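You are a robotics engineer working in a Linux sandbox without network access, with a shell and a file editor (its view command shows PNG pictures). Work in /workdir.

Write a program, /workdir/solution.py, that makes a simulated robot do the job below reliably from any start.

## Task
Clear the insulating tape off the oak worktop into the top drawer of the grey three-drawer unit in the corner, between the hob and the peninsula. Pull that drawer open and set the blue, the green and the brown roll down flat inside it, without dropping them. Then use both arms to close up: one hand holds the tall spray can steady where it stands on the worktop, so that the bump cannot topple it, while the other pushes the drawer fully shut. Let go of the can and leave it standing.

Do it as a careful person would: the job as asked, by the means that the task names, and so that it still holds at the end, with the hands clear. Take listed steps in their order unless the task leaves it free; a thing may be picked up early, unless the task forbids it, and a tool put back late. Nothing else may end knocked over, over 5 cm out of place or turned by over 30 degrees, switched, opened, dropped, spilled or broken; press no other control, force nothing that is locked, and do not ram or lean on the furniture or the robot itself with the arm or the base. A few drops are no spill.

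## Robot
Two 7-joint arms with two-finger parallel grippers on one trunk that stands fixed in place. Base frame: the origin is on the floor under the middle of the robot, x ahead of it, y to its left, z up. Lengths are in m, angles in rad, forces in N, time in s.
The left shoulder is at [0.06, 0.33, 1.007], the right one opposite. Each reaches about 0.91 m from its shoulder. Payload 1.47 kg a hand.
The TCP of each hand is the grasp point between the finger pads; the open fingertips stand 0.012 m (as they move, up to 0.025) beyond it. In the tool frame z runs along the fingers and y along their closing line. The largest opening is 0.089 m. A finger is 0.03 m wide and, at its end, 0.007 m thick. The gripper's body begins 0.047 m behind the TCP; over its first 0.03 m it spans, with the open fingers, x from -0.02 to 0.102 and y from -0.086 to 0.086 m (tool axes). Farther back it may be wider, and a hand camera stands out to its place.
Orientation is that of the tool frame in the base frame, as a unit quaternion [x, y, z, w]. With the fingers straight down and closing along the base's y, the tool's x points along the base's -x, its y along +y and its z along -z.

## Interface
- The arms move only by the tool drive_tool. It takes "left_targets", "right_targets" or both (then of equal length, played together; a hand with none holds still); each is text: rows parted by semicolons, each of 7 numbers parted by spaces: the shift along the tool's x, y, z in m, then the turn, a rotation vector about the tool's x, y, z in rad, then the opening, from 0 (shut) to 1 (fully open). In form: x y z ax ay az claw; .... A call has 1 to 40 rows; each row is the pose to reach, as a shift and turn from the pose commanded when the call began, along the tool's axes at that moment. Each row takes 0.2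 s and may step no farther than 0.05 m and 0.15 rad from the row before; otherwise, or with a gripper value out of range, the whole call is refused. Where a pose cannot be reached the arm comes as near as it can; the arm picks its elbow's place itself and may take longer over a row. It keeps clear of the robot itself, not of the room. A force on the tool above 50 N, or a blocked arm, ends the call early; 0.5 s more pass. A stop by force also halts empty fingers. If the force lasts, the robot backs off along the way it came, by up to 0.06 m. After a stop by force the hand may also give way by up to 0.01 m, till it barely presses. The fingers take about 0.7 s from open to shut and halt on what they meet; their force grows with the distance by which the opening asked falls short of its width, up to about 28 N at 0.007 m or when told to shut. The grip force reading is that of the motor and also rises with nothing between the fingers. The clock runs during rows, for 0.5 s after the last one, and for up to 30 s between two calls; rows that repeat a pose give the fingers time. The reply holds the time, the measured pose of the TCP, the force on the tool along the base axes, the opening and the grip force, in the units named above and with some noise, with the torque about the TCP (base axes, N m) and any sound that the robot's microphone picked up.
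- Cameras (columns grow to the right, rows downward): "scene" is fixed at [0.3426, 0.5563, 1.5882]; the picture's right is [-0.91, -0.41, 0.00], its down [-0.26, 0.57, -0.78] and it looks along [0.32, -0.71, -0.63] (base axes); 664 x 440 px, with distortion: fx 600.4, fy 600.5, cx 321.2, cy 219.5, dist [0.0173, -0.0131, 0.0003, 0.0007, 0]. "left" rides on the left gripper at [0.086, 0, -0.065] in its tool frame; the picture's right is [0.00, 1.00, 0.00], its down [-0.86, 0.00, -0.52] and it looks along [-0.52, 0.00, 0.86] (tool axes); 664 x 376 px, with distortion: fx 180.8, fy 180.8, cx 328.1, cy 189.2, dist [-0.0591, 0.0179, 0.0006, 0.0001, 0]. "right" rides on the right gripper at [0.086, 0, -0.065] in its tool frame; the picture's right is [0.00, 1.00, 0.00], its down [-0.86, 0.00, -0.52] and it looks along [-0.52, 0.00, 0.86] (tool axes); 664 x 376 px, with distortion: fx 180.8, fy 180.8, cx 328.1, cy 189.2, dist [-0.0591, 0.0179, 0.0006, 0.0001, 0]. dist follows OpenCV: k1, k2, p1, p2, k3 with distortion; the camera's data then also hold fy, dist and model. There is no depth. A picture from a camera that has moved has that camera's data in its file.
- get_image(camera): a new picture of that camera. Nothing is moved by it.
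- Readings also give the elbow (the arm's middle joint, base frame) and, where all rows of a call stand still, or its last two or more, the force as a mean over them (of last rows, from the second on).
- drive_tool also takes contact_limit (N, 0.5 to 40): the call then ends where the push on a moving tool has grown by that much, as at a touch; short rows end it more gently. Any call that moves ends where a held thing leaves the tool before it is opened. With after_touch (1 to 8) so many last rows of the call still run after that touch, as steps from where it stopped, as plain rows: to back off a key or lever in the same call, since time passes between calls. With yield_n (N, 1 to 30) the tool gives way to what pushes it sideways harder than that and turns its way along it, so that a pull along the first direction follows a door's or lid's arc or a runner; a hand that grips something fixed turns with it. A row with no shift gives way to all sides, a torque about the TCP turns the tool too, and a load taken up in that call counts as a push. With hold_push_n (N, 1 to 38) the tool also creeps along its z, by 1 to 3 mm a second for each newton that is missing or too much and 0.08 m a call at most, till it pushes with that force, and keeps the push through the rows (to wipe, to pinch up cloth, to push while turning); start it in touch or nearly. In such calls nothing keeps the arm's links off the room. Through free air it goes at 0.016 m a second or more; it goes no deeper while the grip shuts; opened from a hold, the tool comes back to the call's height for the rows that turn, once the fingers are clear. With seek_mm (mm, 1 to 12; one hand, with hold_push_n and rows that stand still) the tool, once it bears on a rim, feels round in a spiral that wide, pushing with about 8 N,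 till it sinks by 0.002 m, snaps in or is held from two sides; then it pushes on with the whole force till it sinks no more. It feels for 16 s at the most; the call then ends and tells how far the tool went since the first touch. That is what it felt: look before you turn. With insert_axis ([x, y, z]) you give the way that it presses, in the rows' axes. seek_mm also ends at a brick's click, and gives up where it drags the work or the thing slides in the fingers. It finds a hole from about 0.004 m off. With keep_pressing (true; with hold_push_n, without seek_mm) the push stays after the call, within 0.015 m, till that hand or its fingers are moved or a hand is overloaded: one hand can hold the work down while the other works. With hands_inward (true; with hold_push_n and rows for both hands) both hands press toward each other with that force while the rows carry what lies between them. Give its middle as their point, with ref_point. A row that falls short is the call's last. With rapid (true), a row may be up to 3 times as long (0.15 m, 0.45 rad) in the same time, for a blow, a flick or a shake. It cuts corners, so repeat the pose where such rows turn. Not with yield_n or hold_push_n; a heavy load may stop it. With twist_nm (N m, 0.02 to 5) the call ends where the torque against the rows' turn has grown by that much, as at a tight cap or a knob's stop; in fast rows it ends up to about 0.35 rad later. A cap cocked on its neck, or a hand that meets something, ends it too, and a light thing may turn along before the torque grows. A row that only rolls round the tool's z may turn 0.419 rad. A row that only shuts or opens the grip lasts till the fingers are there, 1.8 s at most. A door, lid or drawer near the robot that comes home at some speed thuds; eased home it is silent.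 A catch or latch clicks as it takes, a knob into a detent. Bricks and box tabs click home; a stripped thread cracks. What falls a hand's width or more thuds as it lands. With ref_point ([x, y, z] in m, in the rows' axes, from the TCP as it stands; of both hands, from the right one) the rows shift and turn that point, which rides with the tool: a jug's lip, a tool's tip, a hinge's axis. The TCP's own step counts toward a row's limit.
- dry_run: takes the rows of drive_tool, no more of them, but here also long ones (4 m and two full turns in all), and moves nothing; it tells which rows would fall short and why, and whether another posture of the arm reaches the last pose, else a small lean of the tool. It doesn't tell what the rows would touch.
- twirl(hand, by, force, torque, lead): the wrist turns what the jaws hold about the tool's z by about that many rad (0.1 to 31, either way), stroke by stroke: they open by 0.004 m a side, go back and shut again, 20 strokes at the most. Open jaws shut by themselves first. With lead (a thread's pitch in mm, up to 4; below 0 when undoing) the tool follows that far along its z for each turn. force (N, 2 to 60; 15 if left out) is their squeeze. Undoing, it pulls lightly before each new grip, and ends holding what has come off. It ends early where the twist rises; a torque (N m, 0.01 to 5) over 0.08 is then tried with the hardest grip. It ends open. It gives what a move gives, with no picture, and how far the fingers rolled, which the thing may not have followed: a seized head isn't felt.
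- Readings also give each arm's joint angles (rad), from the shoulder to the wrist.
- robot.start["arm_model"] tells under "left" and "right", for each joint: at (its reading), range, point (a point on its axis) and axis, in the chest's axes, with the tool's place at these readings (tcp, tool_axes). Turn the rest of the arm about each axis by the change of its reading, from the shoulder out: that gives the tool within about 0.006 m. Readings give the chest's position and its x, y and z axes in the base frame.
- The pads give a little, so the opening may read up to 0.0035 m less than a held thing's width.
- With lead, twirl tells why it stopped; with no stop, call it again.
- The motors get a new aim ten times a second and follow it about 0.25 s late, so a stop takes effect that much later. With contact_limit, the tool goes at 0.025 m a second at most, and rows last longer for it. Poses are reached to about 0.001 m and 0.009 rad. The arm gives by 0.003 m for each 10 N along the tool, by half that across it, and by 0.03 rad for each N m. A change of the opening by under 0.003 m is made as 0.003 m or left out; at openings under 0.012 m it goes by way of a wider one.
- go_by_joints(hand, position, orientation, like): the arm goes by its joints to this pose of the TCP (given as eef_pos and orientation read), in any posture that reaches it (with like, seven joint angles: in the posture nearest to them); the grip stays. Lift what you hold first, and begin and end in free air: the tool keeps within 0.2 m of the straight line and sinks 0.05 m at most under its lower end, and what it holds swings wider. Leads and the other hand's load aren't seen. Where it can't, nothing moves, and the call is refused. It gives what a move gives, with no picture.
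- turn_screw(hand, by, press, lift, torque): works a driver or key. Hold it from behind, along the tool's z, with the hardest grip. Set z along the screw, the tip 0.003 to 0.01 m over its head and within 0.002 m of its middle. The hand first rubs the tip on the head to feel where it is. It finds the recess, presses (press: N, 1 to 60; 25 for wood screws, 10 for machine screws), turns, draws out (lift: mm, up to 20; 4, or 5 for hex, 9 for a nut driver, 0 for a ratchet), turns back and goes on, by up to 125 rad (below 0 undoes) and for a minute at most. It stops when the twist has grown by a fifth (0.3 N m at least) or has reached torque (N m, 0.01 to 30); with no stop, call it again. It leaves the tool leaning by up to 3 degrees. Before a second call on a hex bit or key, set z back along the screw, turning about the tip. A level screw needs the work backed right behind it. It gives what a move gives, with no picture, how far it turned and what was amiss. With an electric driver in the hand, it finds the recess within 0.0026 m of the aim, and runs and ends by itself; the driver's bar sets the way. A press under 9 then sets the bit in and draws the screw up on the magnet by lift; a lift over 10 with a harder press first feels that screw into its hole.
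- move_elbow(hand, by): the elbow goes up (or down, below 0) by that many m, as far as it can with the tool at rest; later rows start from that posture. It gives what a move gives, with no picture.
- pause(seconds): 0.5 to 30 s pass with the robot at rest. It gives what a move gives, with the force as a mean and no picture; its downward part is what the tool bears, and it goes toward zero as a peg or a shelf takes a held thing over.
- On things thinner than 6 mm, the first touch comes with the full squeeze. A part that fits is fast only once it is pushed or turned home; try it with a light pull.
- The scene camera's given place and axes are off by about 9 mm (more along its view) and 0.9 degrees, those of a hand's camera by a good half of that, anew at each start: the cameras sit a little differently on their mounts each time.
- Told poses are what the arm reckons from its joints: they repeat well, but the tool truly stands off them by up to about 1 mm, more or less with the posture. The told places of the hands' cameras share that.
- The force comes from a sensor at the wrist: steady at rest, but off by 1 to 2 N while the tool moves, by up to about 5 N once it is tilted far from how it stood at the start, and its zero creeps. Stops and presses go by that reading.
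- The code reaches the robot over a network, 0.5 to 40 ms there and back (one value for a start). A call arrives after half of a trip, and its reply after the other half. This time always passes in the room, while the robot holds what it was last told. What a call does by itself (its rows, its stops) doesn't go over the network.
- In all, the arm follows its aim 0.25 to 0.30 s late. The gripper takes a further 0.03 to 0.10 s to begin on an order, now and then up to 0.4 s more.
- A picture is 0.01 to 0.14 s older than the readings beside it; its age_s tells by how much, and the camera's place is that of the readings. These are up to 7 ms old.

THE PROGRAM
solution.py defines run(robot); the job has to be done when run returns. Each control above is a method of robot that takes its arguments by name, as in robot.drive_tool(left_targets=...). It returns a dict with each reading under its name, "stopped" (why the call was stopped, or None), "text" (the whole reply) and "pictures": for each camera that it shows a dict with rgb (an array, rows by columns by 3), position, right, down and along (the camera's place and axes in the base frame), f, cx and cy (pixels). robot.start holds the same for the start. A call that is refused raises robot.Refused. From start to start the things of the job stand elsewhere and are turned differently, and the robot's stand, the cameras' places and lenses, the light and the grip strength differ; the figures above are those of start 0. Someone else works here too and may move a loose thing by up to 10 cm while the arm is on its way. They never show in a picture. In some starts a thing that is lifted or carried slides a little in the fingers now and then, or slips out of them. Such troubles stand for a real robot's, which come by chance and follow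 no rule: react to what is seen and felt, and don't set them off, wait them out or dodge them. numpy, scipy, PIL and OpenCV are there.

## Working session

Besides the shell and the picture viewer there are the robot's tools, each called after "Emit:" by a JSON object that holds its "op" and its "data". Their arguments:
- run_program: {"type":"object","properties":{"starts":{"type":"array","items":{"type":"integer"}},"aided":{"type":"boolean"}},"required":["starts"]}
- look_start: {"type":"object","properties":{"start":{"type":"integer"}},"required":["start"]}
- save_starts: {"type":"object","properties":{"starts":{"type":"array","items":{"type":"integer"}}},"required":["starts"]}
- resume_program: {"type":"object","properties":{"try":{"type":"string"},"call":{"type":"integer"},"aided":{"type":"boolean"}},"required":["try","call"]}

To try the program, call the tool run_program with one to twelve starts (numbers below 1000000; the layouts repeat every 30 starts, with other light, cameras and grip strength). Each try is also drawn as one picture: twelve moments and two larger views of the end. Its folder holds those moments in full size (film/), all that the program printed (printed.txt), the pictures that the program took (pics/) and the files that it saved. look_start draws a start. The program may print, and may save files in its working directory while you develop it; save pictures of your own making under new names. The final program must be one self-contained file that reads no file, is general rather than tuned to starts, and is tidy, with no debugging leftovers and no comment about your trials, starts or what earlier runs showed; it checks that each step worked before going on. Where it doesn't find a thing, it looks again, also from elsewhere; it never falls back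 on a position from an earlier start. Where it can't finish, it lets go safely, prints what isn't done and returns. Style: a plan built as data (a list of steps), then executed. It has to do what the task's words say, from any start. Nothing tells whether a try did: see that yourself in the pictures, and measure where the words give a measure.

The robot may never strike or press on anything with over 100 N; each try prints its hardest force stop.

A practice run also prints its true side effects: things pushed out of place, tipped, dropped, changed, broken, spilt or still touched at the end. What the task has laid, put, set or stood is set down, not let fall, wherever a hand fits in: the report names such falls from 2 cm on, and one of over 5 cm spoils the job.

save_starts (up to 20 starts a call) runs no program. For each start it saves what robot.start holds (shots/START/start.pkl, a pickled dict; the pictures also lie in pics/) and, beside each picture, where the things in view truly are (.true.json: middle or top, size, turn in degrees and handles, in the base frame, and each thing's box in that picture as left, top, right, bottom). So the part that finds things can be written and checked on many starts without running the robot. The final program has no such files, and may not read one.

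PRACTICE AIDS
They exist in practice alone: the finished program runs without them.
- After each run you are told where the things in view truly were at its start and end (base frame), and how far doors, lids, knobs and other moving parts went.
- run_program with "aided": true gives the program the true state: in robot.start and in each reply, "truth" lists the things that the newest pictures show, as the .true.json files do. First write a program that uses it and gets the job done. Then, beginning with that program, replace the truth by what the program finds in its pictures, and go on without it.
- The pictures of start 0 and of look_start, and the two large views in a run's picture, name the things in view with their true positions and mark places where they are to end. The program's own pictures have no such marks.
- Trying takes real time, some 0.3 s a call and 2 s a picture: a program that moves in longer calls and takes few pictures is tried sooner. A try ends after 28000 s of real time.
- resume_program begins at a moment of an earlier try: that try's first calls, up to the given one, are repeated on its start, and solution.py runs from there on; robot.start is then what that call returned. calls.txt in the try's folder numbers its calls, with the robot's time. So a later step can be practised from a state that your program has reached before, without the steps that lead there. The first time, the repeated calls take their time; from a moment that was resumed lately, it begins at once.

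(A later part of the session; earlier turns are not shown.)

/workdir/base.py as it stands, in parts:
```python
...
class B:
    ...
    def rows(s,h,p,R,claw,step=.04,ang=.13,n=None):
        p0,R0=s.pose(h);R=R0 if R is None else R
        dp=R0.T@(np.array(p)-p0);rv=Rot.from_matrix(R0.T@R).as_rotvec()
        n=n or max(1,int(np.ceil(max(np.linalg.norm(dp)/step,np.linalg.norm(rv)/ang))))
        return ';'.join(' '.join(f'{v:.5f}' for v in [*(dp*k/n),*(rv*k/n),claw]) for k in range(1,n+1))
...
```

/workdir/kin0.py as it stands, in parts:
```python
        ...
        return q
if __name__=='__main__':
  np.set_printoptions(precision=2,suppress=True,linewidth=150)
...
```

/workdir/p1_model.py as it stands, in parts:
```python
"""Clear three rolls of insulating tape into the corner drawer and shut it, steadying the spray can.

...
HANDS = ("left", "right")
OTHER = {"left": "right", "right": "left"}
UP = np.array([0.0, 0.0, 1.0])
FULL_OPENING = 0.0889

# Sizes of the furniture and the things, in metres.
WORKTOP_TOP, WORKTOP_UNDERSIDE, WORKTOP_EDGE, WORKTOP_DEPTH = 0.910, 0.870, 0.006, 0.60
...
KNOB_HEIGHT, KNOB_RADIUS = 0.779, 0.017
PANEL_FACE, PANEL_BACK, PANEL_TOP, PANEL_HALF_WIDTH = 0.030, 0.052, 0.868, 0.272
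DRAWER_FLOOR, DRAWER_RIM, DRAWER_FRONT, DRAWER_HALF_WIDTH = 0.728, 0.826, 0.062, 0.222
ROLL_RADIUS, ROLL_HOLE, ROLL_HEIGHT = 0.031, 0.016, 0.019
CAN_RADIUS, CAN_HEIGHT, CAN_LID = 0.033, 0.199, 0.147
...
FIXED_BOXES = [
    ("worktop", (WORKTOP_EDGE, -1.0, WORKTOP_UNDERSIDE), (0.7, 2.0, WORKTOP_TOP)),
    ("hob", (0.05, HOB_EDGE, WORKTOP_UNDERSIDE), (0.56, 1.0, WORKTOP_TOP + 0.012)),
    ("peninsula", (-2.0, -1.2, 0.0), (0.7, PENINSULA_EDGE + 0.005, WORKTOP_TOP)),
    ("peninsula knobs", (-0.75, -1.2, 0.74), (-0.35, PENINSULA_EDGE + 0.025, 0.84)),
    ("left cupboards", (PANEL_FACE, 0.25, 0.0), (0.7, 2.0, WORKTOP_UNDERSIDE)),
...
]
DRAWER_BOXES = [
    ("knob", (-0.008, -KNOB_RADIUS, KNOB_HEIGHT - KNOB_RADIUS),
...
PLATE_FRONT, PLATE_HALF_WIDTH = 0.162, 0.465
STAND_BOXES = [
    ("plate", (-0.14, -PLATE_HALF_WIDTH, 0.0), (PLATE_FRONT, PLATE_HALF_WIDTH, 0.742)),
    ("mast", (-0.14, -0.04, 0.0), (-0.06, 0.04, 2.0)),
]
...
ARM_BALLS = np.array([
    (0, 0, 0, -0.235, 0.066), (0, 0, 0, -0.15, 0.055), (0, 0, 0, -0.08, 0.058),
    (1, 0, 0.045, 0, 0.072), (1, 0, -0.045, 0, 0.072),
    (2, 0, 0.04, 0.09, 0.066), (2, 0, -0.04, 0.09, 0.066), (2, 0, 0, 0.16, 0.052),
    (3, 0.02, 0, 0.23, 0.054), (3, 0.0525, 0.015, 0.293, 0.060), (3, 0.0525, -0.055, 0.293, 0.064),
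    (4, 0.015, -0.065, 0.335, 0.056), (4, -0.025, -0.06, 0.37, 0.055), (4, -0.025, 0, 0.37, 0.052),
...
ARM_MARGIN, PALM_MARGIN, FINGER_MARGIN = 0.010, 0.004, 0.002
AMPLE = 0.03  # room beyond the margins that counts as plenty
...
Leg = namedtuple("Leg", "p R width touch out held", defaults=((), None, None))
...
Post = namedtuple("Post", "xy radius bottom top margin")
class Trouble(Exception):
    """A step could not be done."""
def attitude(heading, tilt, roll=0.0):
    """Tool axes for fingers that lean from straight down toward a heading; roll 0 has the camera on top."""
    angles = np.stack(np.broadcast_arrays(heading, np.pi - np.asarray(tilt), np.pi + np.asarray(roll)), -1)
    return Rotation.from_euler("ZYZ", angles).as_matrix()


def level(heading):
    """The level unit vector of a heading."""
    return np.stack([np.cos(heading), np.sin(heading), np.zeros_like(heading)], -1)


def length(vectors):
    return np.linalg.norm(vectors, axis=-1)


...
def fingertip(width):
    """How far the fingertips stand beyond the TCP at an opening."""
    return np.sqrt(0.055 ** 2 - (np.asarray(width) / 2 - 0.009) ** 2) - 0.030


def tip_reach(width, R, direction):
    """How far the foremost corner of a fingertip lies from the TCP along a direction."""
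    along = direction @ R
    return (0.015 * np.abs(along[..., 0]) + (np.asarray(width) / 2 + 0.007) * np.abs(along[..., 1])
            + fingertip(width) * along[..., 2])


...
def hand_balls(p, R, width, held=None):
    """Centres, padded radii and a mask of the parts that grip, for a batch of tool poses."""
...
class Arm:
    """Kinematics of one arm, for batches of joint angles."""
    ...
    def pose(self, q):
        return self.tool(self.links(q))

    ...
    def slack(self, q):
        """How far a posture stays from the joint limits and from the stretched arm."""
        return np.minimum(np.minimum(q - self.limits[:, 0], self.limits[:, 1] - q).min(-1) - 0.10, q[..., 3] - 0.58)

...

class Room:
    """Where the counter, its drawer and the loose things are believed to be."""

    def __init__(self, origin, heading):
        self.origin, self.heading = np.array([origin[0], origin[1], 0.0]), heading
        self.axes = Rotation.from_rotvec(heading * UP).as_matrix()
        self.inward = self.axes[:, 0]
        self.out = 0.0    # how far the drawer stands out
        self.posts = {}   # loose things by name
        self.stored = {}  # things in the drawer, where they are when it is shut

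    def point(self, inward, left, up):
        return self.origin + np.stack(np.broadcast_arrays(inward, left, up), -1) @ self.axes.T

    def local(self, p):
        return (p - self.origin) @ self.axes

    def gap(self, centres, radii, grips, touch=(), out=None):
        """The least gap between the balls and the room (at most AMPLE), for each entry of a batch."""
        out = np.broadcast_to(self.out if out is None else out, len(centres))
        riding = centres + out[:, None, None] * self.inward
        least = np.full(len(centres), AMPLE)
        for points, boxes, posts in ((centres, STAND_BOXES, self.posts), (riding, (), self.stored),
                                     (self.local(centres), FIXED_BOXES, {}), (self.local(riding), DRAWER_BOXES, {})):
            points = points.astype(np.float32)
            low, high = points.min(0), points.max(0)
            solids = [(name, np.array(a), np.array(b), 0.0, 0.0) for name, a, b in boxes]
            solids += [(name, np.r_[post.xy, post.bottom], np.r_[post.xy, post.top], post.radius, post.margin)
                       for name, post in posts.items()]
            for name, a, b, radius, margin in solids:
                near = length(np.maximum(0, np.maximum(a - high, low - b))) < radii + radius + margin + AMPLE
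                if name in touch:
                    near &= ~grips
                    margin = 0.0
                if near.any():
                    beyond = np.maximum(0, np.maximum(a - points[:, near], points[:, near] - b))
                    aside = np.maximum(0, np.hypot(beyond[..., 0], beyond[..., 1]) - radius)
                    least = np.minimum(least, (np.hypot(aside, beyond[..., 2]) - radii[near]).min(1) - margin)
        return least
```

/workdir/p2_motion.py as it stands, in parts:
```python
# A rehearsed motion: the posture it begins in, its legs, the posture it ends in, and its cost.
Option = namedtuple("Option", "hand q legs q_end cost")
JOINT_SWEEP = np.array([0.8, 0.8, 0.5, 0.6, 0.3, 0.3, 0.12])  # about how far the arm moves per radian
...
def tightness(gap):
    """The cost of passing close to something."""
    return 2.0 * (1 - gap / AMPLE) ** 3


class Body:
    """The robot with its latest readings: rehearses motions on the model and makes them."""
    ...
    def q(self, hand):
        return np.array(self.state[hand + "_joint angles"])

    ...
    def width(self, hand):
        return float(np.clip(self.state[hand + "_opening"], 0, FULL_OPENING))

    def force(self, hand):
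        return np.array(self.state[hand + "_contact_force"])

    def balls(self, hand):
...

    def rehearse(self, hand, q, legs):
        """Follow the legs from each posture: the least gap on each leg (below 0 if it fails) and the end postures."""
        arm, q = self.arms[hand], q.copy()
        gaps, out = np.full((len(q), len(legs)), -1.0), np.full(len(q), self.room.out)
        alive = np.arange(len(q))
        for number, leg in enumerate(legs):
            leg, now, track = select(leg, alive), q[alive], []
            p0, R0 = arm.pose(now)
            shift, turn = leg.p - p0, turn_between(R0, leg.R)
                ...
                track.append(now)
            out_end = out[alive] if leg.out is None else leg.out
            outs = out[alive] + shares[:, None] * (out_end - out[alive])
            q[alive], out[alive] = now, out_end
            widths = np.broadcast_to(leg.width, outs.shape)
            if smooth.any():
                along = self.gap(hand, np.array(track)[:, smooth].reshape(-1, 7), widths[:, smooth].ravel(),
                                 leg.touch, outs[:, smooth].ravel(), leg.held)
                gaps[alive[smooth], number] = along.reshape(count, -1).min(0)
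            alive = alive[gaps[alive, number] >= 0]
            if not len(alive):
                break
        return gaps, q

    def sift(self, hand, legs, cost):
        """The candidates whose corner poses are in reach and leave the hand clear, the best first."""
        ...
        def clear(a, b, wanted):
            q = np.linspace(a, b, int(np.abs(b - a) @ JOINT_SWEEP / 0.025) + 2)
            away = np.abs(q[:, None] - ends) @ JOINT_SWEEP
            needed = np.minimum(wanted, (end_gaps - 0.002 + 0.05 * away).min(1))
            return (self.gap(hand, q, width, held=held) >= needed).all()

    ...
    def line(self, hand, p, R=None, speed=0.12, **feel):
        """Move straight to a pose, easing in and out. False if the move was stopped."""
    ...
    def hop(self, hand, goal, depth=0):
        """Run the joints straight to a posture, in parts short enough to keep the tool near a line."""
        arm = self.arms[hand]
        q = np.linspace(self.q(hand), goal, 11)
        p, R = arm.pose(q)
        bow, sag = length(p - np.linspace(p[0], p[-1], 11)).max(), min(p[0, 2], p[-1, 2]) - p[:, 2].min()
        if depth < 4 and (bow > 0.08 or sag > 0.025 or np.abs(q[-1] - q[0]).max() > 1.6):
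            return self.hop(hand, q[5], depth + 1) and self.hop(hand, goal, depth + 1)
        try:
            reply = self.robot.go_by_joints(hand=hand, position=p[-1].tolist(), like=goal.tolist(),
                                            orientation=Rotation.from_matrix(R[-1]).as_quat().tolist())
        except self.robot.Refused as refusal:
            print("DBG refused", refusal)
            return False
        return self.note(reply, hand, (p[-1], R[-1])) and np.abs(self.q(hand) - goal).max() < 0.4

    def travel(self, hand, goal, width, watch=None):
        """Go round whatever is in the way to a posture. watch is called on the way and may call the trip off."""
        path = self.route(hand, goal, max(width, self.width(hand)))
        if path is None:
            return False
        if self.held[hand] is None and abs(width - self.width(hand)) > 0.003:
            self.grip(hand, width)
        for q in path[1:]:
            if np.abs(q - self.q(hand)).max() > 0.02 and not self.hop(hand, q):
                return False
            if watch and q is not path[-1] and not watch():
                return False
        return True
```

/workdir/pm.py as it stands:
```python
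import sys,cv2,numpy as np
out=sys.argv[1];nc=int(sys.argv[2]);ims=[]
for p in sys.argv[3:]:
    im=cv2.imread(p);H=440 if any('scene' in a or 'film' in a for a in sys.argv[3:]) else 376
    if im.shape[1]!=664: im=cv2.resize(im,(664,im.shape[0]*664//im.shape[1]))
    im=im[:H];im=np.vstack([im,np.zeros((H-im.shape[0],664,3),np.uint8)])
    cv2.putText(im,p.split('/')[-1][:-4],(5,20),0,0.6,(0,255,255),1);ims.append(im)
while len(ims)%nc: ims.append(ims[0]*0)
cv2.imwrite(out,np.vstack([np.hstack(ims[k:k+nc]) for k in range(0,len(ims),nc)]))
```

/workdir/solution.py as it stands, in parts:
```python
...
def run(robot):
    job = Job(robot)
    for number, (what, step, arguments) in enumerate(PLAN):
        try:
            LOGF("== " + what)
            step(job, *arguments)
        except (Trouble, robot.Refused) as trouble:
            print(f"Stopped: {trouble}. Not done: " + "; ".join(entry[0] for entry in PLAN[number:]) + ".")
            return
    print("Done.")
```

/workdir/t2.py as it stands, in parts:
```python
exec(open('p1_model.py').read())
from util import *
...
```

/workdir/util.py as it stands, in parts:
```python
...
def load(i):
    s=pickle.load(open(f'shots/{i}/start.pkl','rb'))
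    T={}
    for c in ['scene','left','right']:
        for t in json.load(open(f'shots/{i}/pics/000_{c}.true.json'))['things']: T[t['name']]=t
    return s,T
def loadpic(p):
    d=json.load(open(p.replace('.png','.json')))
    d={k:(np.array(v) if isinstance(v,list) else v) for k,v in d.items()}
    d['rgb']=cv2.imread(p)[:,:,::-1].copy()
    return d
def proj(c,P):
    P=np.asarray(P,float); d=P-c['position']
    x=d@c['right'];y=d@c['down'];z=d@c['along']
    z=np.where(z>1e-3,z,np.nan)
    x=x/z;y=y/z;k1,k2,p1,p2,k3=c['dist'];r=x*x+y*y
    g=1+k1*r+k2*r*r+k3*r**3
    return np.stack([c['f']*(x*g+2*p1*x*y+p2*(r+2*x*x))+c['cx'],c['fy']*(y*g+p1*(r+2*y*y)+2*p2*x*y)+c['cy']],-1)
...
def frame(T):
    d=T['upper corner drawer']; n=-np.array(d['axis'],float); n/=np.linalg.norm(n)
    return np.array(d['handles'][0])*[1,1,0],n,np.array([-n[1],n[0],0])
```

```bash
cd /workdir; cat > t4.py <<'E'
from util import *
import pickle,sys,glob
for d in sorted(glob.glob('runs/00[789]_*')):
    P=pickle.load(open(d+'/pics.pkl','rb'))
    last={};msgs=[];rel={}
    for p in P:
        st=p['state']
        for t in p['truth']:
            if 'centre' not in t or not('insul' in t['name'] or t['name'] in('spray can','tape measure')): continue
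            n=t['name'].split()[0];c=np.array(t['centre'])
            if p['tag']=='held':
                h=p['camera'];tp=np.array(st[h+'_eef_pos']);R=Rot.from_quat(st[h+'_orientation']).as_matrix()
                if np.linalg.norm(c-tp)<0.06: rel.setdefault(n,[]).append((c-tp)@R)
            if c[2]>0.9 and (n in('spray','tape') or c[2]<0.925):
                if n in last and np.linalg.norm(c-last[n])>0.01:
                    msgs.append(f"{n} moved {np.round(c-last[n],3)[:2]} |{np.linalg.norm(c-last[n]):.3f}| to {c[:2]} reach L{np.hypot(c[0]-.06,c[1]-.33):.3f} R{np.hypot(c[0]-.06,c[1]+.33):.3f} t={st['time']}")
                last[n]=c
    for n,r in rel.items():
        r=np.array(r)
        if np.ptp(r,axis=0).max()>0.0025: msgs.append(f'{n} slid {np.round(1000*r).astype(int).tolist()}')
    tt=[l.split('touched')[1].strip() for l in open(d+'/trace.txt') if 'touched' in l]
    zs=[round(1000*float(x.strip('[] ').split()[-1].strip(']')),1) for x in tt]
    print(d[5:],msgs,zs)
E
python t4.py; grep -h "panel deeper\|pushed" runs/009_*/trace.txt | cut -c9-40 | tr '\n' ';'
```

```text
007_start0 [] []
008_start1 [] []
008_start10 ['green moved [0.065 0.015] |0.067| to [ 0.934 -0.084] reach L0.967 R0.908 t=124.9'] []
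008_start13 [] []
008_start22 [] []
008_start4 [] []
008_start8 [] []
009_start11 [] [-0.5, -0.8, -1.4]
009_start12 ['blue moved [-0.071 -0.049] |0.086| to [0.555 0.506] reach L0.525 R0.972 t=54.0'] [-0.0, -0.2, -0.3]
009_start14 [] [-0.3, -0.1, 0.1]
009_start15 [] [0.0, -0.1, -0.2]
009_start19 [] [-0.3, -0.1, -0.4]
009_start20 [] [0.1, 0.1, -0.0]
009_start21 [] [0.1, 0.3, 0.5]
009_start25 [] [0.1, 0.4, 0.4]
009_start3 ['blue moved [-0.074 -0.014] |0.075| to [0.54  0.524] reach L0.518 R0.980 t=56.7'] [0.1, -0.1, 0.1]
009_start6 [] [-0.0, 0.3]
009_start7 ['brown moved [ 0.056 -0.013] |0.057| to [0.806 0.412] reach L0.750 R1.052 t=140.3'] [0.1, 0.1, 0.2]
009_start9 [] [-0.1, -0.2, -0.2]
panel deeper -0.0004969865550730;pushed 10 True 0.000171298689547;panel deeper -0.0010323929360374;pushed 10 True -8.64686204372715;panel deeper -0.0011008480720292;pushed 10 True -0.00079222709767;panel deeper -0.0008895939395168;pushed 10 True -0.00047963344350;panel deeper -0.0011386599834644;pushed 10 True -0.00144388634249;panel deeper -0.0013668919231916;pushed 10 True -0.00030808779112;panel deeper -0.0013309505500073;pushed 10 True -0.00060896455915;panel deeper -0.0010672405973363;pushed 10 True -0.00064068669068;panel deeper -0.0011259646729276;pushed 10 True -0.00026757628390;panel deeper -0.0016390232021412;panel deeper -0.0011613147226388;pushed 10 True -0.00060749484841;panel deeper -0.0016468931195235;pushed 10 True -4.24614133271353;
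```

```bash
cd /workdir; cat > ds.py <<'E'
from util import *
import pickle,glob,re,os
def run_pics(d):
    P=pickle.load(open(d+'/pics.pkl','rb'))
    fs=sorted(f for f in glob.glob(d+'/pics/*.png') if not os.path.basename(f).startswith('000'))
    assert len(fs)==len(P),(d,len(fs),len(P))
    for f,p in zip(fs,P):
        assert f.endswith(p['camera']+'.png')
        p['file']=f;p['start']=int(d.split('start')[1])
        p['T']={t['name']:t for t in p['truth']}
    return P
def all_pics(pat='runs/00[789]_*'):
    return [p for d in sorted(glob.glob(pat)) for p in run_pics(d)]
E
cat > t5.py <<'E'
from ds import *
A=all_pics();print(len(A))
rng=np.random.default_rng(1)
C=[p for p in A if 'spray can' in p['T']]
out=[]
for i in rng.permutation(len(C)):
    p=C[i];c=loadpic(p['file']);ce=np.array(p['T']['spray can']['centre'])
    uv=proj(c,ce+[[0,0,-0.09],[0,0,0.11],[0,0,0.01]])
    if not np.isfinite(uv).all(): continue
    d=np.linalg.norm(ce-c['position'])
    if len(out)<24 and d<0.35: continue
    if len(out)>=24 and d>0.35: continue
    S=c['f']*0.16/d*1.15
    M=np.array([[80/S,0,80-80/S*uv[2,0]],[0,80/S,80-80/S*uv[2,1]]])
    im=cv2.warpAffine(c['rgb'][:,:,::-1],M,(160,160),flags=cv2.INTER_CUBIC)
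    cv2.putText(im,f"{p['start']} {p['camera'][0]} {d:.2f}",(2,12),0,0.4,(0,255,0),1)
    out.append(im)
    if len(out)==48:break
cv2.imwrite('v/a.png',np.vstack([np.hstack(out[k:k+8]) for k in range(0,48,8)]))
K=[p['file'] for p in A if p['tag']=='knob']
os.system('python pm.py v/b.png 2 '+' '.join(K[::3][:6]))
E
python t5.py
```

```text
821
```

View /workdir/v/a.png

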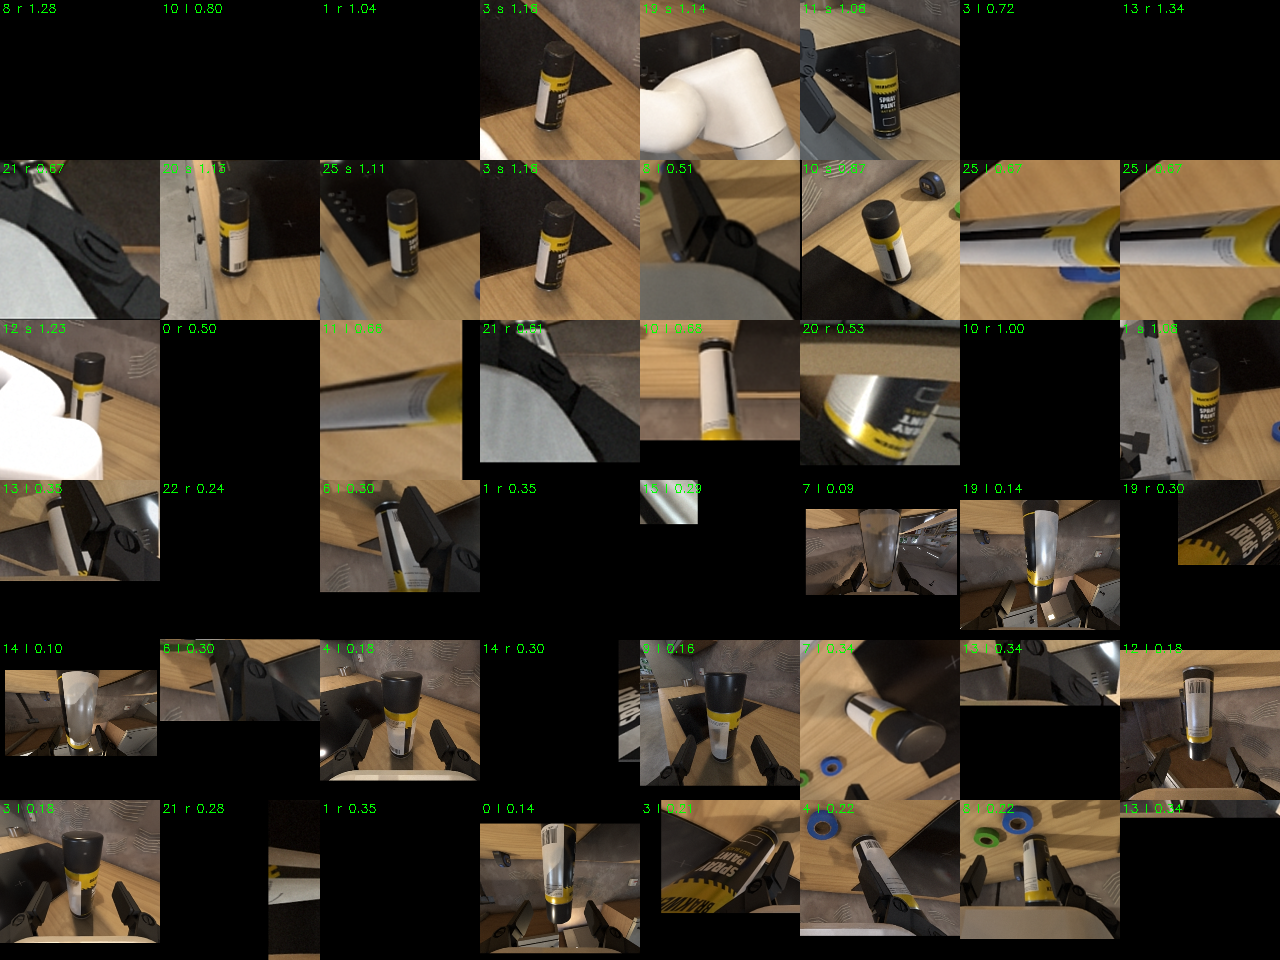

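View /workdir/v/b.png

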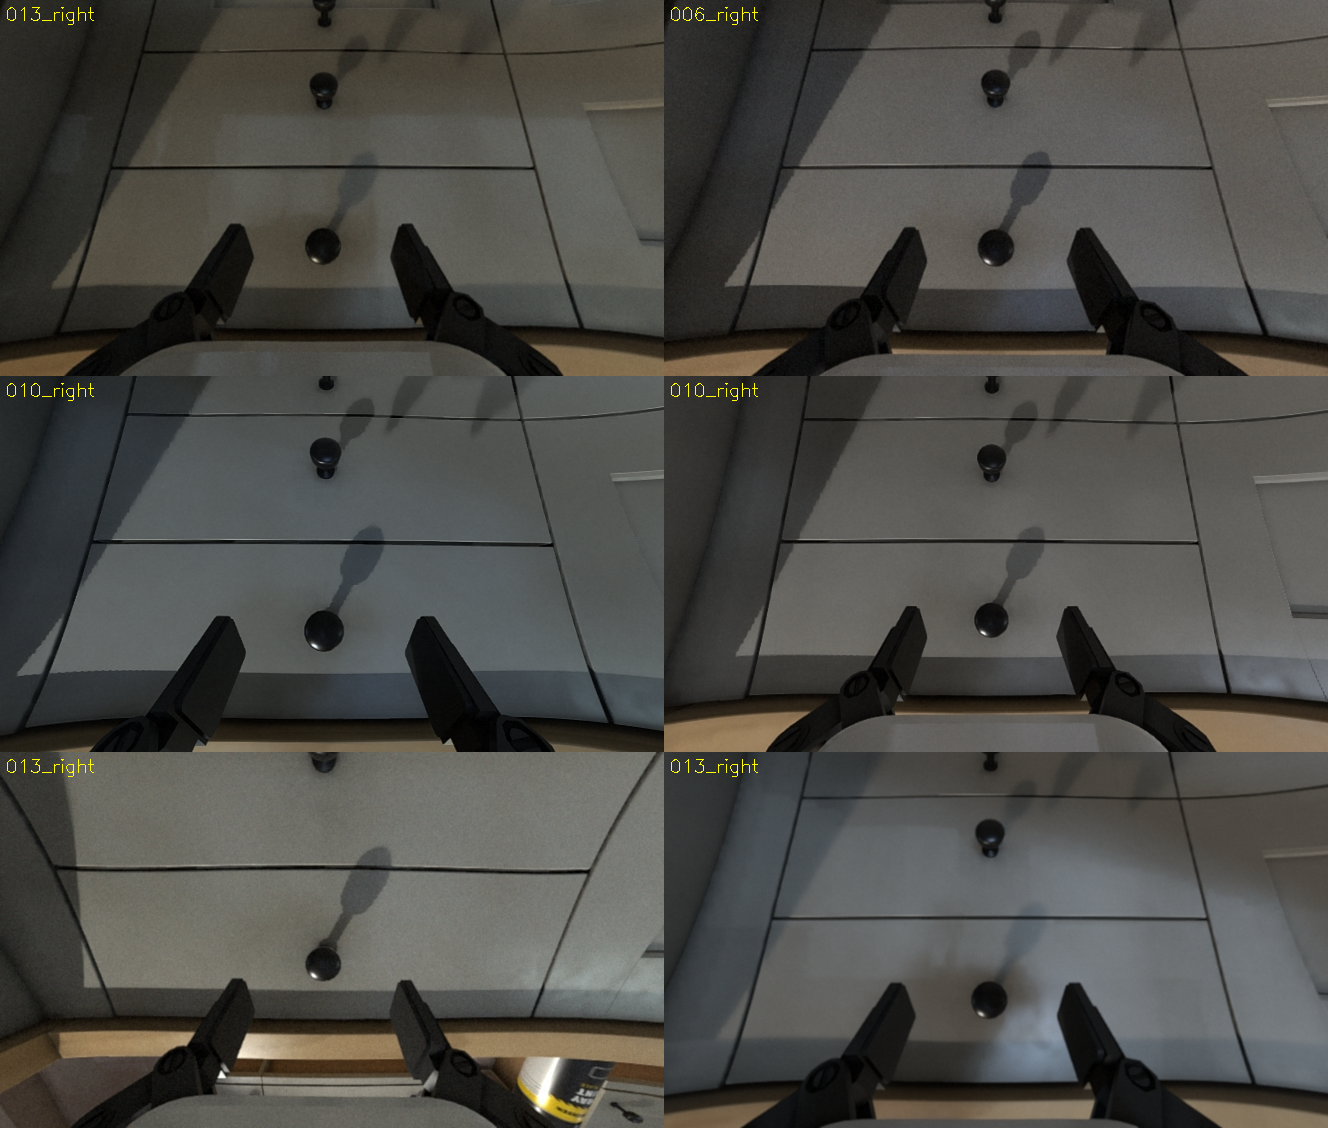

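```bash
cd /workdir; mkdir -p old; cp p1_model.py p2_motion.py p3_truth.py p4_job.py old/
python - <<'E'
s=open('p1_model.py').read()
old=s[s.index('class Room:'):]
new='''class Room:
    """Where the counter, its drawer and the loose things are believed to be."""

    def __init__(self, origin, heading):
        self.place(origin, heading)
        self.out = 0.0   # how far the drawer stands out
        self.posts = {}  # loose things by name

    def place(self, origin, heading):
        self.origin, self.heading = np.array([origin[0], origin[1], 0.0]), heading
        self.axes = Rotation.from_rotvec(heading * UP).as_matrix()
        self.inward = self.axes[:, 0]

    def point(self, inward, left, up):
        return self.origin + np.stack(np.broadcast_arrays(inward, left, up), -1) @ self.axes.T

    def local(self, p):
        return (p - self.origin) @ self.axes

    def gap(self, centres, radii, grips, touch=(), out=None):
        """The least gap between the balls and the room (at most AMPLE), for each entry of a batch."""
        out = np.broadcast_to(self.out if out is None else out, len(centres))
        local = self.local(centres)
        fixed = FIXED_BOXES if "can" in self.posts else FIXED_BOXES + [UNSEEN_CAN]
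        least = np.full(len(centres), AMPLE)
        for points, boxes, posts in ((centres, STAND_BOXES, self.posts), (local, fixed, {}),
                                     (local + out[:, None, None] * (1, 0, 0), DRAWER_BOXES, {})):
            points = points.astype(np.float32)
            low, high = points.min(0), points.max(0)
            solids = [(name, np.array(a), np.array(b), 0.0, 0.0) for name, a, b in boxes]
            solids += [(name, np.r_[post.xy, post.bottom], np.r_[post.xy, post.top], post.radius, post.margin)
                       for name, post in posts.items()]
            for name, a, b, radius, margin in solids:
                near = length(np.maximum(0, np.maximum(a - high, low - b))) < radii + radius + margin + AMPLE
                if name in touch:
                    near &= ~grips
                    margin = 0.0
                if near.any():
                    beyond = np.maximum(0, np.maximum(a - points[:, near], points[:, near] - b))
                    aside = np.maximum(0, np.hypot(beyond[..., 0], beyond[..., 1]) - radius)
                    least = np.minimum(least, (np.hypot(aside, beyond[..., 2]) - radii[near]).min(1) - margin)
        return least


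'''
s=s.replace(old,new)
s=s.replace('''DRAWER_BOXES = [''','''UNSEEN_CAN = ("unseen can", (WORKTOP_EDGE, -1.0, WORKTOP_TOP), (0.7, 2.0, WORKTOP_TOP + CAN_HEIGHT))
DRAWER_BOXES = [''')
s=s.replace('''def length(vectors):''','''def about_up(angle):
    """The turn about the vertical by an angle."""
    return Rotation.from_rotvec(np.asarray(angle)[..., None] * UP).as_matrix()


def length(vectors):''')
s=s.replace("self.axes = Rotation.from_rotvec(heading * UP).as_matrix()","self.axes = about_up(heading)")
open('p1_model.py','w').write(s)
E
cat > p4_job.py <<'E'
DRAWER_TRAVEL = 0.285
CARRY_HEIGHT = WORKTOP_TOP + 0.045  # of a carried roll's middle
LOOSE = 2 * ROLL_RADIUS + 0.009     # the opening that lets a roll go
CHEAP_MOVE = 6.0                    # a way to move a roll that costs less needs no rival


def grasp_pose(xy, floor, heading, tilt, roll):
    """The TCP poses that have the lowest corners of the pads beside a lying roll, just off the floor."""
    tip, R = fingertip(2 * ROLL_RADIUS - 0.002), attitude(heading, tilt, roll)
    ahead = tip * np.sin(tilt) - 0.015 * np.cos(tilt) + 0.015 * (1 - tilt / (np.pi / 4))
    above = floor + 0.0035 + tip * np.cos(tilt) + 0.015 * np.sin(tilt)
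    return xy @ np.eye(2, 3) - ahead[:, None] * level(heading) + above[:, None] * UP, R


def shifted(legs, shift):
    return [leg._replace(p=leg.p + shift) for leg in legs]


class Job:
    """The steps of the job. Each raises Trouble unless it has seen or felt that it worked."""

    def __init__(self, robot):
        self.body = Body(robot)
        self.eyes = Eyes(robot, self.body)
        self.rng = self.body.rng
        self.room = None
        self.parked = {}    # where each hand was last drawn back to
        self.laid = set()   # the rolls that were set down on the drawer's floor
        self.holder = None  # the hand on the can, and its way back

    def uniform(self, low, high, count):
        return self.rng.uniform(low, high, count)

    def enter(self, options, tries=4):
        """Go to where the best option that can be got to begins, and return that option."""
        for option in sorted(options, key=lambda option: option.cost)[:tries]:
            if self.body.travel(option.hand, option.q, option.legs[0].width):
                return option
        return None

    def still_clear(self, hand, legs):
        """Whether the legs can be followed from where the arm is, by what is known now."""
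        return self.body.rehearse(hand, self.body.q(hand)[None], legs, spare=0.002)[0].min() >= 0

    # Looking

    def view_options(self, hand, places, target, cost):
        """Poses that have the hand's camera at one of the places and a point in sight, clear of the fingers."""
        count, sight = len(places), target - places
        slant = np.arccos(-sight[:, 2] / length(sight))
        spin = self.uniform(-1, 1, count) * np.where(slant < 0.6, np.pi, 0.5)
        R = attitude(np.arctan2(sight[:, 1], sight[:, 0]), slant, spin)
        R = R @ Rotation.from_rotvec(self.uniform(0.15, 0.45, (count, 1)) * (0, 1, 0)).as_matrix()
        return self.body.options(hand, [Leg(places - R @ HAND_CAMERA, R, FULL_OPENING)], cost)

    def park(self, hand):
        """Draw a hand back, high beside its shoulder, with the worktop in its camera's sight."""
        arm, count = self.body.arms[hand], 600
        if hand in self.parked and length(self.body.pose(hand)[0] - self.parked[hand]) < 0.01:
            return
        heading = arm.side * self.uniform(0.0, 1.1, count)
        places = arm.shoulder + self.uniform(0.15, 0.32, (count, 1)) * level(heading)
        places += self.uniform(0.3, 0.45, (count, 1)) * UP
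        target = self.room.point(0.1, 0.1, WORKTOP_TOP)
        if not self.enter(self.view_options(hand, places, target, np.abs(heading - arm.side * 0.7))):
            raise Trouble(f"the {hand} hand could not draw back")
        self.parked[hand] = self.body.pose(hand)[0]

    def look_down_on(self, target, spread=0.1):
        """Look at a point from above with the nearer hand. Returns that hand, or None if neither can."""
        for hand in self.body.nearest_hands(target):
            self.park(OTHER[hand])
            places = target + self.rng.normal(0, (spread, spread, 0.03), (1500, 3)) + 0.38 * UP
            if self.enter(self.view_options(hand, places, target, 4 * length((places - target)[:, :2]))):
                self.eyes.look()
                return hand
        return None

    def seek(self, name):
        """Make sure that a thing is where it is believed to be, looking from elsewhere if need be."""
        room = self.room
        self.eyes.look()
        places = [room.point(0.18, left, WORKTOP_TOP) for left in (0.15, -0.1, 0.35)]
        if name in ROLLS and room.out:
            places.insert(0, room.point(-room.out / 2, -0.05, DRAWER_FLOOR))
        if name in room.posts:
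            places.insert(0, np.r_[room.posts[name].xy, room.posts[name].bottom])
        for place in places:
            if name in self.eyes.seen:
                return
            self.look_down_on(place)
        if name not in self.eyes.seen:
            raise Trouble(f"the {TITLES[name]} was not found")

    def find_counter(self):
        body = self.body
        for turn in (0.0, 0.8, -1.6):
            for hand in HANDS if turn else ():
                p, R = body.aims[hand]
                body.line(hand, p, about_up(turn) @ R)
            self.room = body.room = self.eyes.find_counter()
            if self.room:
                return
        raise Trouble("the drawer unit was not found")

    def survey(self):
        self.eyes.look()
        self.look_down_on(self.room.point(0.15, 0.14, WORKTOP_TOP))
        for name in ("can", *ROLLS):
            if name not in self.room.posts:
                self.seek(name)

    # Opening the drawer

    def travel_wanted(self):
        """How far the drawer may come out and still keep clear of the robot's stand."""
        outs = np.arange(0.1, DRAWER_TRAVEL + 0.001, 0.005)
        front = self.room.point(PANEL_FACE - outs[:, None], np.linspace(-1, 1, 21) * PANEL_HALF_WIDTH, 0)
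        fouls = ((front[..., 0] < PLATE_FRONT + 0.018) & (np.abs(front[..., 1]) < PLATE_HALF_WIDTH + 0.018)).any(1)
        return outs[~fouls].max(initial=0.1)

    def knob_options(self, hand, start=None, count=1500):
        room, wanted = self.room, self.travel_wanted()
        R = attitude(room.heading, self.uniform(0.8, 1.35, count), np.pi * (self.rng.random(count) < 0.7))
        if start is not None:
            R = np.broadcast_to(self.body.aims[hand][1], R.shape)
        out = np.minimum(wanted, np.maximum(room.out, self.uniform(0.125, wanted + 0.1, count)))
        grip = room.point(PANEL_FACE - 0.004 - tip_reach(2 * KNOB_RADIUS, R, room.inward), 0, KNOB_HEIGHT)
        here, pulled, touch = grip - room.out * room.inward, grip - out[:, None] * room.inward, ("knob", "panel")
        legs = [Leg(here - 0.07 * room.inward, R, FULL_OPENING), Leg(here, R, 0.065, touch),
                Leg(pulled, R, 2 * KNOB_RADIUS, touch, out),
                Leg(pulled - 0.035 * R[..., 2] + 0.02 * UP, R, 0.065, touch)]
        return self.body.options(hand, legs, 4 * (wanted - out) + 0.3 * (out < wanted), start)

    def pull_knob(self):
        body, room = self.body, self.room
        for hand in ("right", "right", "left", "right", "left"):
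            self.park(OTHER[hand])
            if not self.enter(self.knob_options(hand)) or not self.eyes.see_knob(hand):
                continue
            options = self.knob_options(hand, body.q(hand))
            if not options:
                continue
            approach, grip, pull, leave = options[0].legs
            body.line(hand, grip.p - 0.025 * room.inward, grip.R)
            body.grip(hand, grip.width)
            if room.out == 0:
                # Touching the shut drawer's front tells exactly where the counter is.
                if body.line(hand, grip.p + 0.025 * room.inward, contact_limit=4):
                    body.line(hand, approach.p)
                    continue
                p, R = body.pose(hand)
                deeper = room.local(p)[0] + tip_reach(grip.width, R, room.inward) - PANEL_FACE
                LOGF(f"panel deeper {deeper}")
                self.eyes.feel_counter(deeper)
                grip = grip._replace(p=grip.p + deeper * room.inward)
            body.line(hand, grip.p, speed=0.04)
            body.grip(hand, 0, rows=5, yield_n=3)
            if body.holds(hand, KNOB_RADIUS):
                begin = body.pose(hand)[0]
                body.line(hand, begin - (pull.out - room.out) * room.inward, speed=0.06, yield_n=8)
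                if body.holds(hand, KNOB_RADIUS):
                    room.out += (begin - body.pose(hand)[0]) @ room.inward
            body.grip(hand, leave.width)
            body.line(hand, body.pose(hand)[0] + leave.p - pull.p)
            self.eyes.see_drawer()
            if room.out > 0.115:
                return
        raise Trouble("the drawer did not come open")

    def hook_options(self, hand, count=2000):
        room, wanted = self.room, self.travel_wanted()
        R = attitude(room.heading + np.pi / 2 * self.rng.integers(0, 4, count), 0.0)
        left, behind = self.uniform(-0.17, 0.17, count), PANEL_BACK + tip_reach(0.0, R, -room.inward)
        height, play = DRAWER_RIM + 0.012 + fingertip(0.0), 0.012

        def at(out, slack, rise):
            return room.point(behind - out + slack, left, height + rise)
        legs = [Leg(at(room.out, play, 0.09), R, 0.0), Leg(at(room.out, play, 0), R, 0.0),
                Leg(at(wanted, 0, 0), R, 0.0, ("panel",), wanted), Leg(at(wanted, play, 0), R, 0.0, ("panel",)),
                Leg(at(wanted, play, 0.09), R, 0.0)]
        return self.body.options(hand, legs, 2 * np.abs(left))

    def draw_wide(self):
        """Where the arm cannot follow the knob far enough, draw the drawer on from behind its front."""
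        body, room = self.body, self.room
        for hand in ("right", "left", "right", "left"):
            if room.out > self.travel_wanted() - 0.02:
                return
            self.park(OTHER[hand])
            option = self.enter(self.hook_options(hand))
            if not option:
                continue
            above, behind, pull, free, rise = option.legs
            body.line(hand, above.p, above.R)
            if body.line(hand, behind.p, contact_limit=6):
                body.line(hand, pull.p, speed=0.06)
                room.out = max(room.out, pull.out - (body.pose(hand)[0] - pull.p) @ room.inward)
                body.line(hand, body.pose(hand)[0] + free.p - pull.p)
            body.line(hand, np.r_[body.pose(hand)[0][:2], rise.p[2]])
            self.eyes.see_drawer()
        if room.out < 0.2:
            raise Trouble("the drawer could not be drawn wide enough")

    def inspect_drawer(self):
        room = self.room
        for _ in range(3):
            hand = self.look_down_on(room.point((DRAWER_FRONT - room.out) / 2, -0.02, DRAWER_FLOOR), 0.05)
            if hand and self.eyes.map_drawer(hand):
                return
        raise Trouble("there was no view into the drawer")

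    # Stowing the rolls

    def grasp_options(self, name, hand, count=10000):
        post = self.room.posts[name]
        away = post.xy - self.body.arms[hand].shoulder[:2]
        heading = np.arctan2(away[1], away[0]) + self.rng.normal(0, self.rng.choice([0.4, 2.0], count))
        tilt = self.uniform(0, 1.15, count)
        width = self.rng.choice([FULL_OPENING, 0.081, 0.075], count)
        p, R = grasp_pose(post.xy, post.bottom, heading, tilt, 0.0)
        above = p - self.uniform(0.0, 0.07, (count, 1)) * R[..., 2] + self.uniform(0.045, 0.07, (count, 1)) * UP
        legs = [Leg(above, R, width), Leg(p, R, width, (name, "worktop", "floor"))]
        if post.bottom < WORKTOP_TOP:
            legs.insert(0, Leg(above + (WORKTOP_TOP - post.bottom) * UP, R, width))
        return self.body.options(hand, legs, 1.2 * tilt ** 3 + 25 * (FULL_OPENING - width))

    def floor_spots(self, count):
        """Random places for a roll's middle on the part of the drawer's floor that stands out."""
        room, side = self.room, DRAWER_HALF_WIDTH - ROLL_RADIUS
        inward = self.uniform(DRAWER_FRONT + ROLL_RADIUS - room.out, 0.03, count)
        return room.point(inward, self.uniform(-side, side, count), DRAWER_FLOOR + ROLL_HEIGHT / 2)

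    def upright_places(self, name, count=8000):
        """Spots, tool axes and gaps with which an upright hand could set a roll on the drawer's floor."""
        spots, heading = self.floor_spots(count), self.uniform(-np.pi, np.pi, count)
        p, R = grasp_pose(spots[:, :2], DRAWER_FLOOR, heading, np.zeros(count), 0.0)
        held, gaps = ((spots[0] - p[0]) @ R[0], R[0].T), np.full(count, AMPLE)
        for rise in (0.0, 0.04, 0.08, 0.12):
            free = gaps >= 0
            if free.any():
                balls = hand_balls(p[free] + rise * UP, R[free], LOOSE, held)
                gaps[free] = np.minimum(gaps[free], self.room.gap(*balls, ("floor", name)))
        order = np.argsort(-gaps)[:(gaps >= 0).sum()]
        cells = np.round(np.c_[spots[order, :2] / 0.012, heading[order] % np.pi / 0.8])
        keep = order[np.sort(np.unique(cells, axis=0, return_index=True)[1])][:350]
        return spots[keep], R[keep], gaps[keep]

    def room_left(self, name, spots, places):
        """With a roll on each of the spots, the gap that the rolls still to come can be given."""
        others, R, gaps = places
        to_come = len(set(ROLLS) - self.laid - {name})
        if not to_come or not len(others):
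            return np.full(len(spots), AMPLE)

        def gap_beside(lying):
            offset = np.einsum("jca,jab->jcb", lying - others[:, None], R)[..., :2]
            fingers = length(np.maximum(0, np.abs(offset) - (0.015, LOOSE / 2 + 0.009)))
            return np.minimum(gaps[:, None], np.minimum(fingers, length(offset) - ROLL_RADIUS) - ROLL_RADIUS - 0.005)
        second = gap_beside(spots).T.astype(np.float32)
        if to_come == 1:
            return second.max(1)
        third = gap_beside(others).astype(np.float32)
        return np.array([np.minimum(np.minimum(row, row[:, None]), third).max() for row in second])

    def nearer_spots(self, name, places, count):
        """Random places on the worktop, and how awkward it would be to stow a roll from each."""
        room = self.room
        spots = room.point(self.uniform(0.06, 0.25, count), self.uniform(-0.3, 0.33, count), WORKTOP_TOP + ROLL_HEIGHT / 2)
        goal = places[0].mean(0) if len(places[0]) else room.origin
        shoulder = self.body.arms[self.body.nearest_hands(goal)[0]].shoulder
        cost = 15 * np.maximum(0, length((spots - shoulder)[:, :2]) - 0.62)
        for other, post in room.posts.items():
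            if other != name and post.bottom == WORKTOP_TOP:
                cost += 25 * np.maximum(0, (0.2 if other == "can" else 0.12) - length(spots[:, :2] - post.xy))
        return spots, cost

    def carry_options(self, name, hand, q, held, places, into_drawer, count=12000):
        """Ways to carry a level roll from a posture to a free spot, in the drawer or nearer on the worktop."""
        body, room, (middle, _) = self.body, self.room, held
        (p,), (R,) = body.arms[hand].pose(q[None])
        here, turn = p + R @ middle, self.uniform(-2.8, 2.8, count)
        spot, cost = (self.floor_spots(count), 0.0) if into_drawer else self.nearer_spots(name, places, count)
        cost = cost + 0.1 * np.abs(turn)

        def leg(place, turn, width, *touch):
            axes = about_up(turn) @ R
            return Leg(place - axes @ middle, axes, width, (name, *touch), held=held)

        def landing(index):
            return [leg(spot[index] + 0.03 * UP, turn[index], LOOSE), leg(spot[index], turn[index], LOOSE, "floor", "worktop")]
        index = body.sift(hand, landing(slice(None))[::-1], cost)[:500]
        if not len(index):
            return []
        if into_drawer:
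            left = self.room_left(name, spot[index], places)
            cost[index] += 1.5 * tightness(left) + 6 * (left < 0)

        count = 4000
        index = self.rng.choice(index, count)
        back = self.uniform(0, 0.03, (count, 1)) * self.rng.integers(0, 2, (count, 1)) * R[:, 2] * (1, 1, 0)
        lifted = np.r_[here[:2], max(here[2], CARRY_HEIGHT)] - back
        over = np.c_[spot[index, :2] + self.rng.normal(0, 0.03 * into_drawer, (count, 2)), np.full(count, CARRY_HEIGHT)]
        share = self.uniform(0, 1, count)
        via = lifted + share[:, None] * (over - lifted) + self.rng.normal(0, 0.06, (count, 3)) * (1, 1, 0)
        via[:, 2] += 0.2 * self.uniform(0, 1, count) ** 4
        # Should the roll slip, there ought to be worktop or drawer under it.
        way = room.local(np.concatenate([np.linspace(lifted, via, 8), np.linspace(via, over, 8)]))
        safe = (way[..., 0] > 0.03) | ((np.abs(way[..., 1]) < 0.2) & (way[..., 0] > DRAWER_FRONT + 0.03 - room.out))
        cost = (cost[index] + length(via - lifted) + length(over - via) + 3 * (via[:, 2] - lifted[:, 2])
                + 2 * length((over - spot[index])[:, :2]) + 1.5 * ~safe.all(0))
        via_turn = turn[index] * np.clip(share + self.rng.normal(0, 0.3, count), 0, 1)
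        legs = [leg(lifted, np.zeros(count), 2 * ROLL_RADIUS, "floor", "worktop"), leg(via, via_turn, 2 * ROLL_RADIUS),
                leg(over, turn[index], 2 * ROLL_RADIUS), *landing(index)]
        return body.options(hand, legs, cost, q, batch=150)

    def held_pose(self, name, p, R):
        """Where a lying roll is in the frame of a tool that grips it at this pose."""
        post = self.room.posts[name]
        return (np.r_[post.xy, post.bottom + ROLL_HEIGHT / 2] - p) @ R * (1, 0, 1), R.T

    def plan_move(self, name, places, detour):
        """Grasps of a roll, each with its carry: into the drawer or else, at an extra cost, to a nearer spot."""
        moves, grasps = [], {}
        for into_drawer in (True, False):
            for hand in self.body.nearest_hands(self.room.posts[name].xy):
                if hand not in grasps:
                    self.park(OTHER[hand])
                    found = self.grasp_options(name, hand)
                    grasps[hand] = found[:2] + found[2::max(1, len(found) // 4)]
                for grasp in grasps[hand]:
                    held = self.held_pose(name, *grasp.legs[-1][:2])
                    for carry in self.carry_options(name, hand, grasp.q_end, held, places, into_drawer)[:1]:
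                        cost = grasp.cost + carry.cost + (0.0 if into_drawer else detour)
                        LOGF(f"  plan {hand} {into_drawer} tilt {np.arccos(-grasp.legs[-1].R[2,2]):.2f} {grasp.cost:.2f} {carry.cost:.2f}")
                        moves.append(grasp._replace(cost=cost, then=carry))
                    if len(moves) > 1 and min(move.cost for move in moves) < CHEAP_MOVE:
                        return moves
        return moves

    def pick(self, name, move):
        """Go down round a roll, watching it, and grip it. If that fails, the hand comes up again empty."""
        body, room, hand = self.body, self.room, move.hand
        planned = room.posts[name].xy
        self.eyes.look()
        shift = np.r_[room.posts[name].xy - planned, 0]
        legs = shifted(move.legs, shift)
        if name not in self.eyes.seen or length(shift) > 0.03 or not self.still_clear(hand, legs):
            LOGF(f"not as planned {name} {shift} {name in self.eyes.seen}")
            return False
        body.line(hand, legs[0].p, legs[0].R)
        if all(body.line(hand, leg.p, contact_limit=5) for leg in legs[1:]):
            self.eyes.look()
            rest = np.r_[room.posts[name].xy - planned, 0] - shift
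            LOGF(f"rest {rest} {name in self.eyes.seen}")
            if name in self.eyes.seen and length(rest) < 0.012:
                if length(rest) > 0.003:
                    body.line(hand, legs[-1].p + rest, contact_limit=5)
                body.grip(hand, 0)
                if body.holds(hand, ROLL_RADIUS):
                    body.held[hand] = self.held_pose(name, *body.pose(hand))
                    self.eyes.forget(name)
                    return True
                body.grip(hand, legs[-1].width)
        LOGF(f"missed {name}")
        for leg in legs[-2::-1]:
            body.line(hand, np.r_[body.pose(hand)[0][:2], leg.p[2]] if leg is legs[-2] else leg.p)
        return False

    def set_down(self, name, carry):
        """Carry the held roll and set it down by touch. If something is in the way, it comes back up with it."""
        body, hand = self.body, carry.hand
        lift, via, over, low, spot = carry.legs
        for leg in (lift, via, over):
            if not body.line(hand, leg.p, leg.R, speed=0.08) or not body.holds(hand, ROLL_RADIUS):
                return False
            if leg is not via and self.eyes.see_held(hand, name) > 0.004:
                return False
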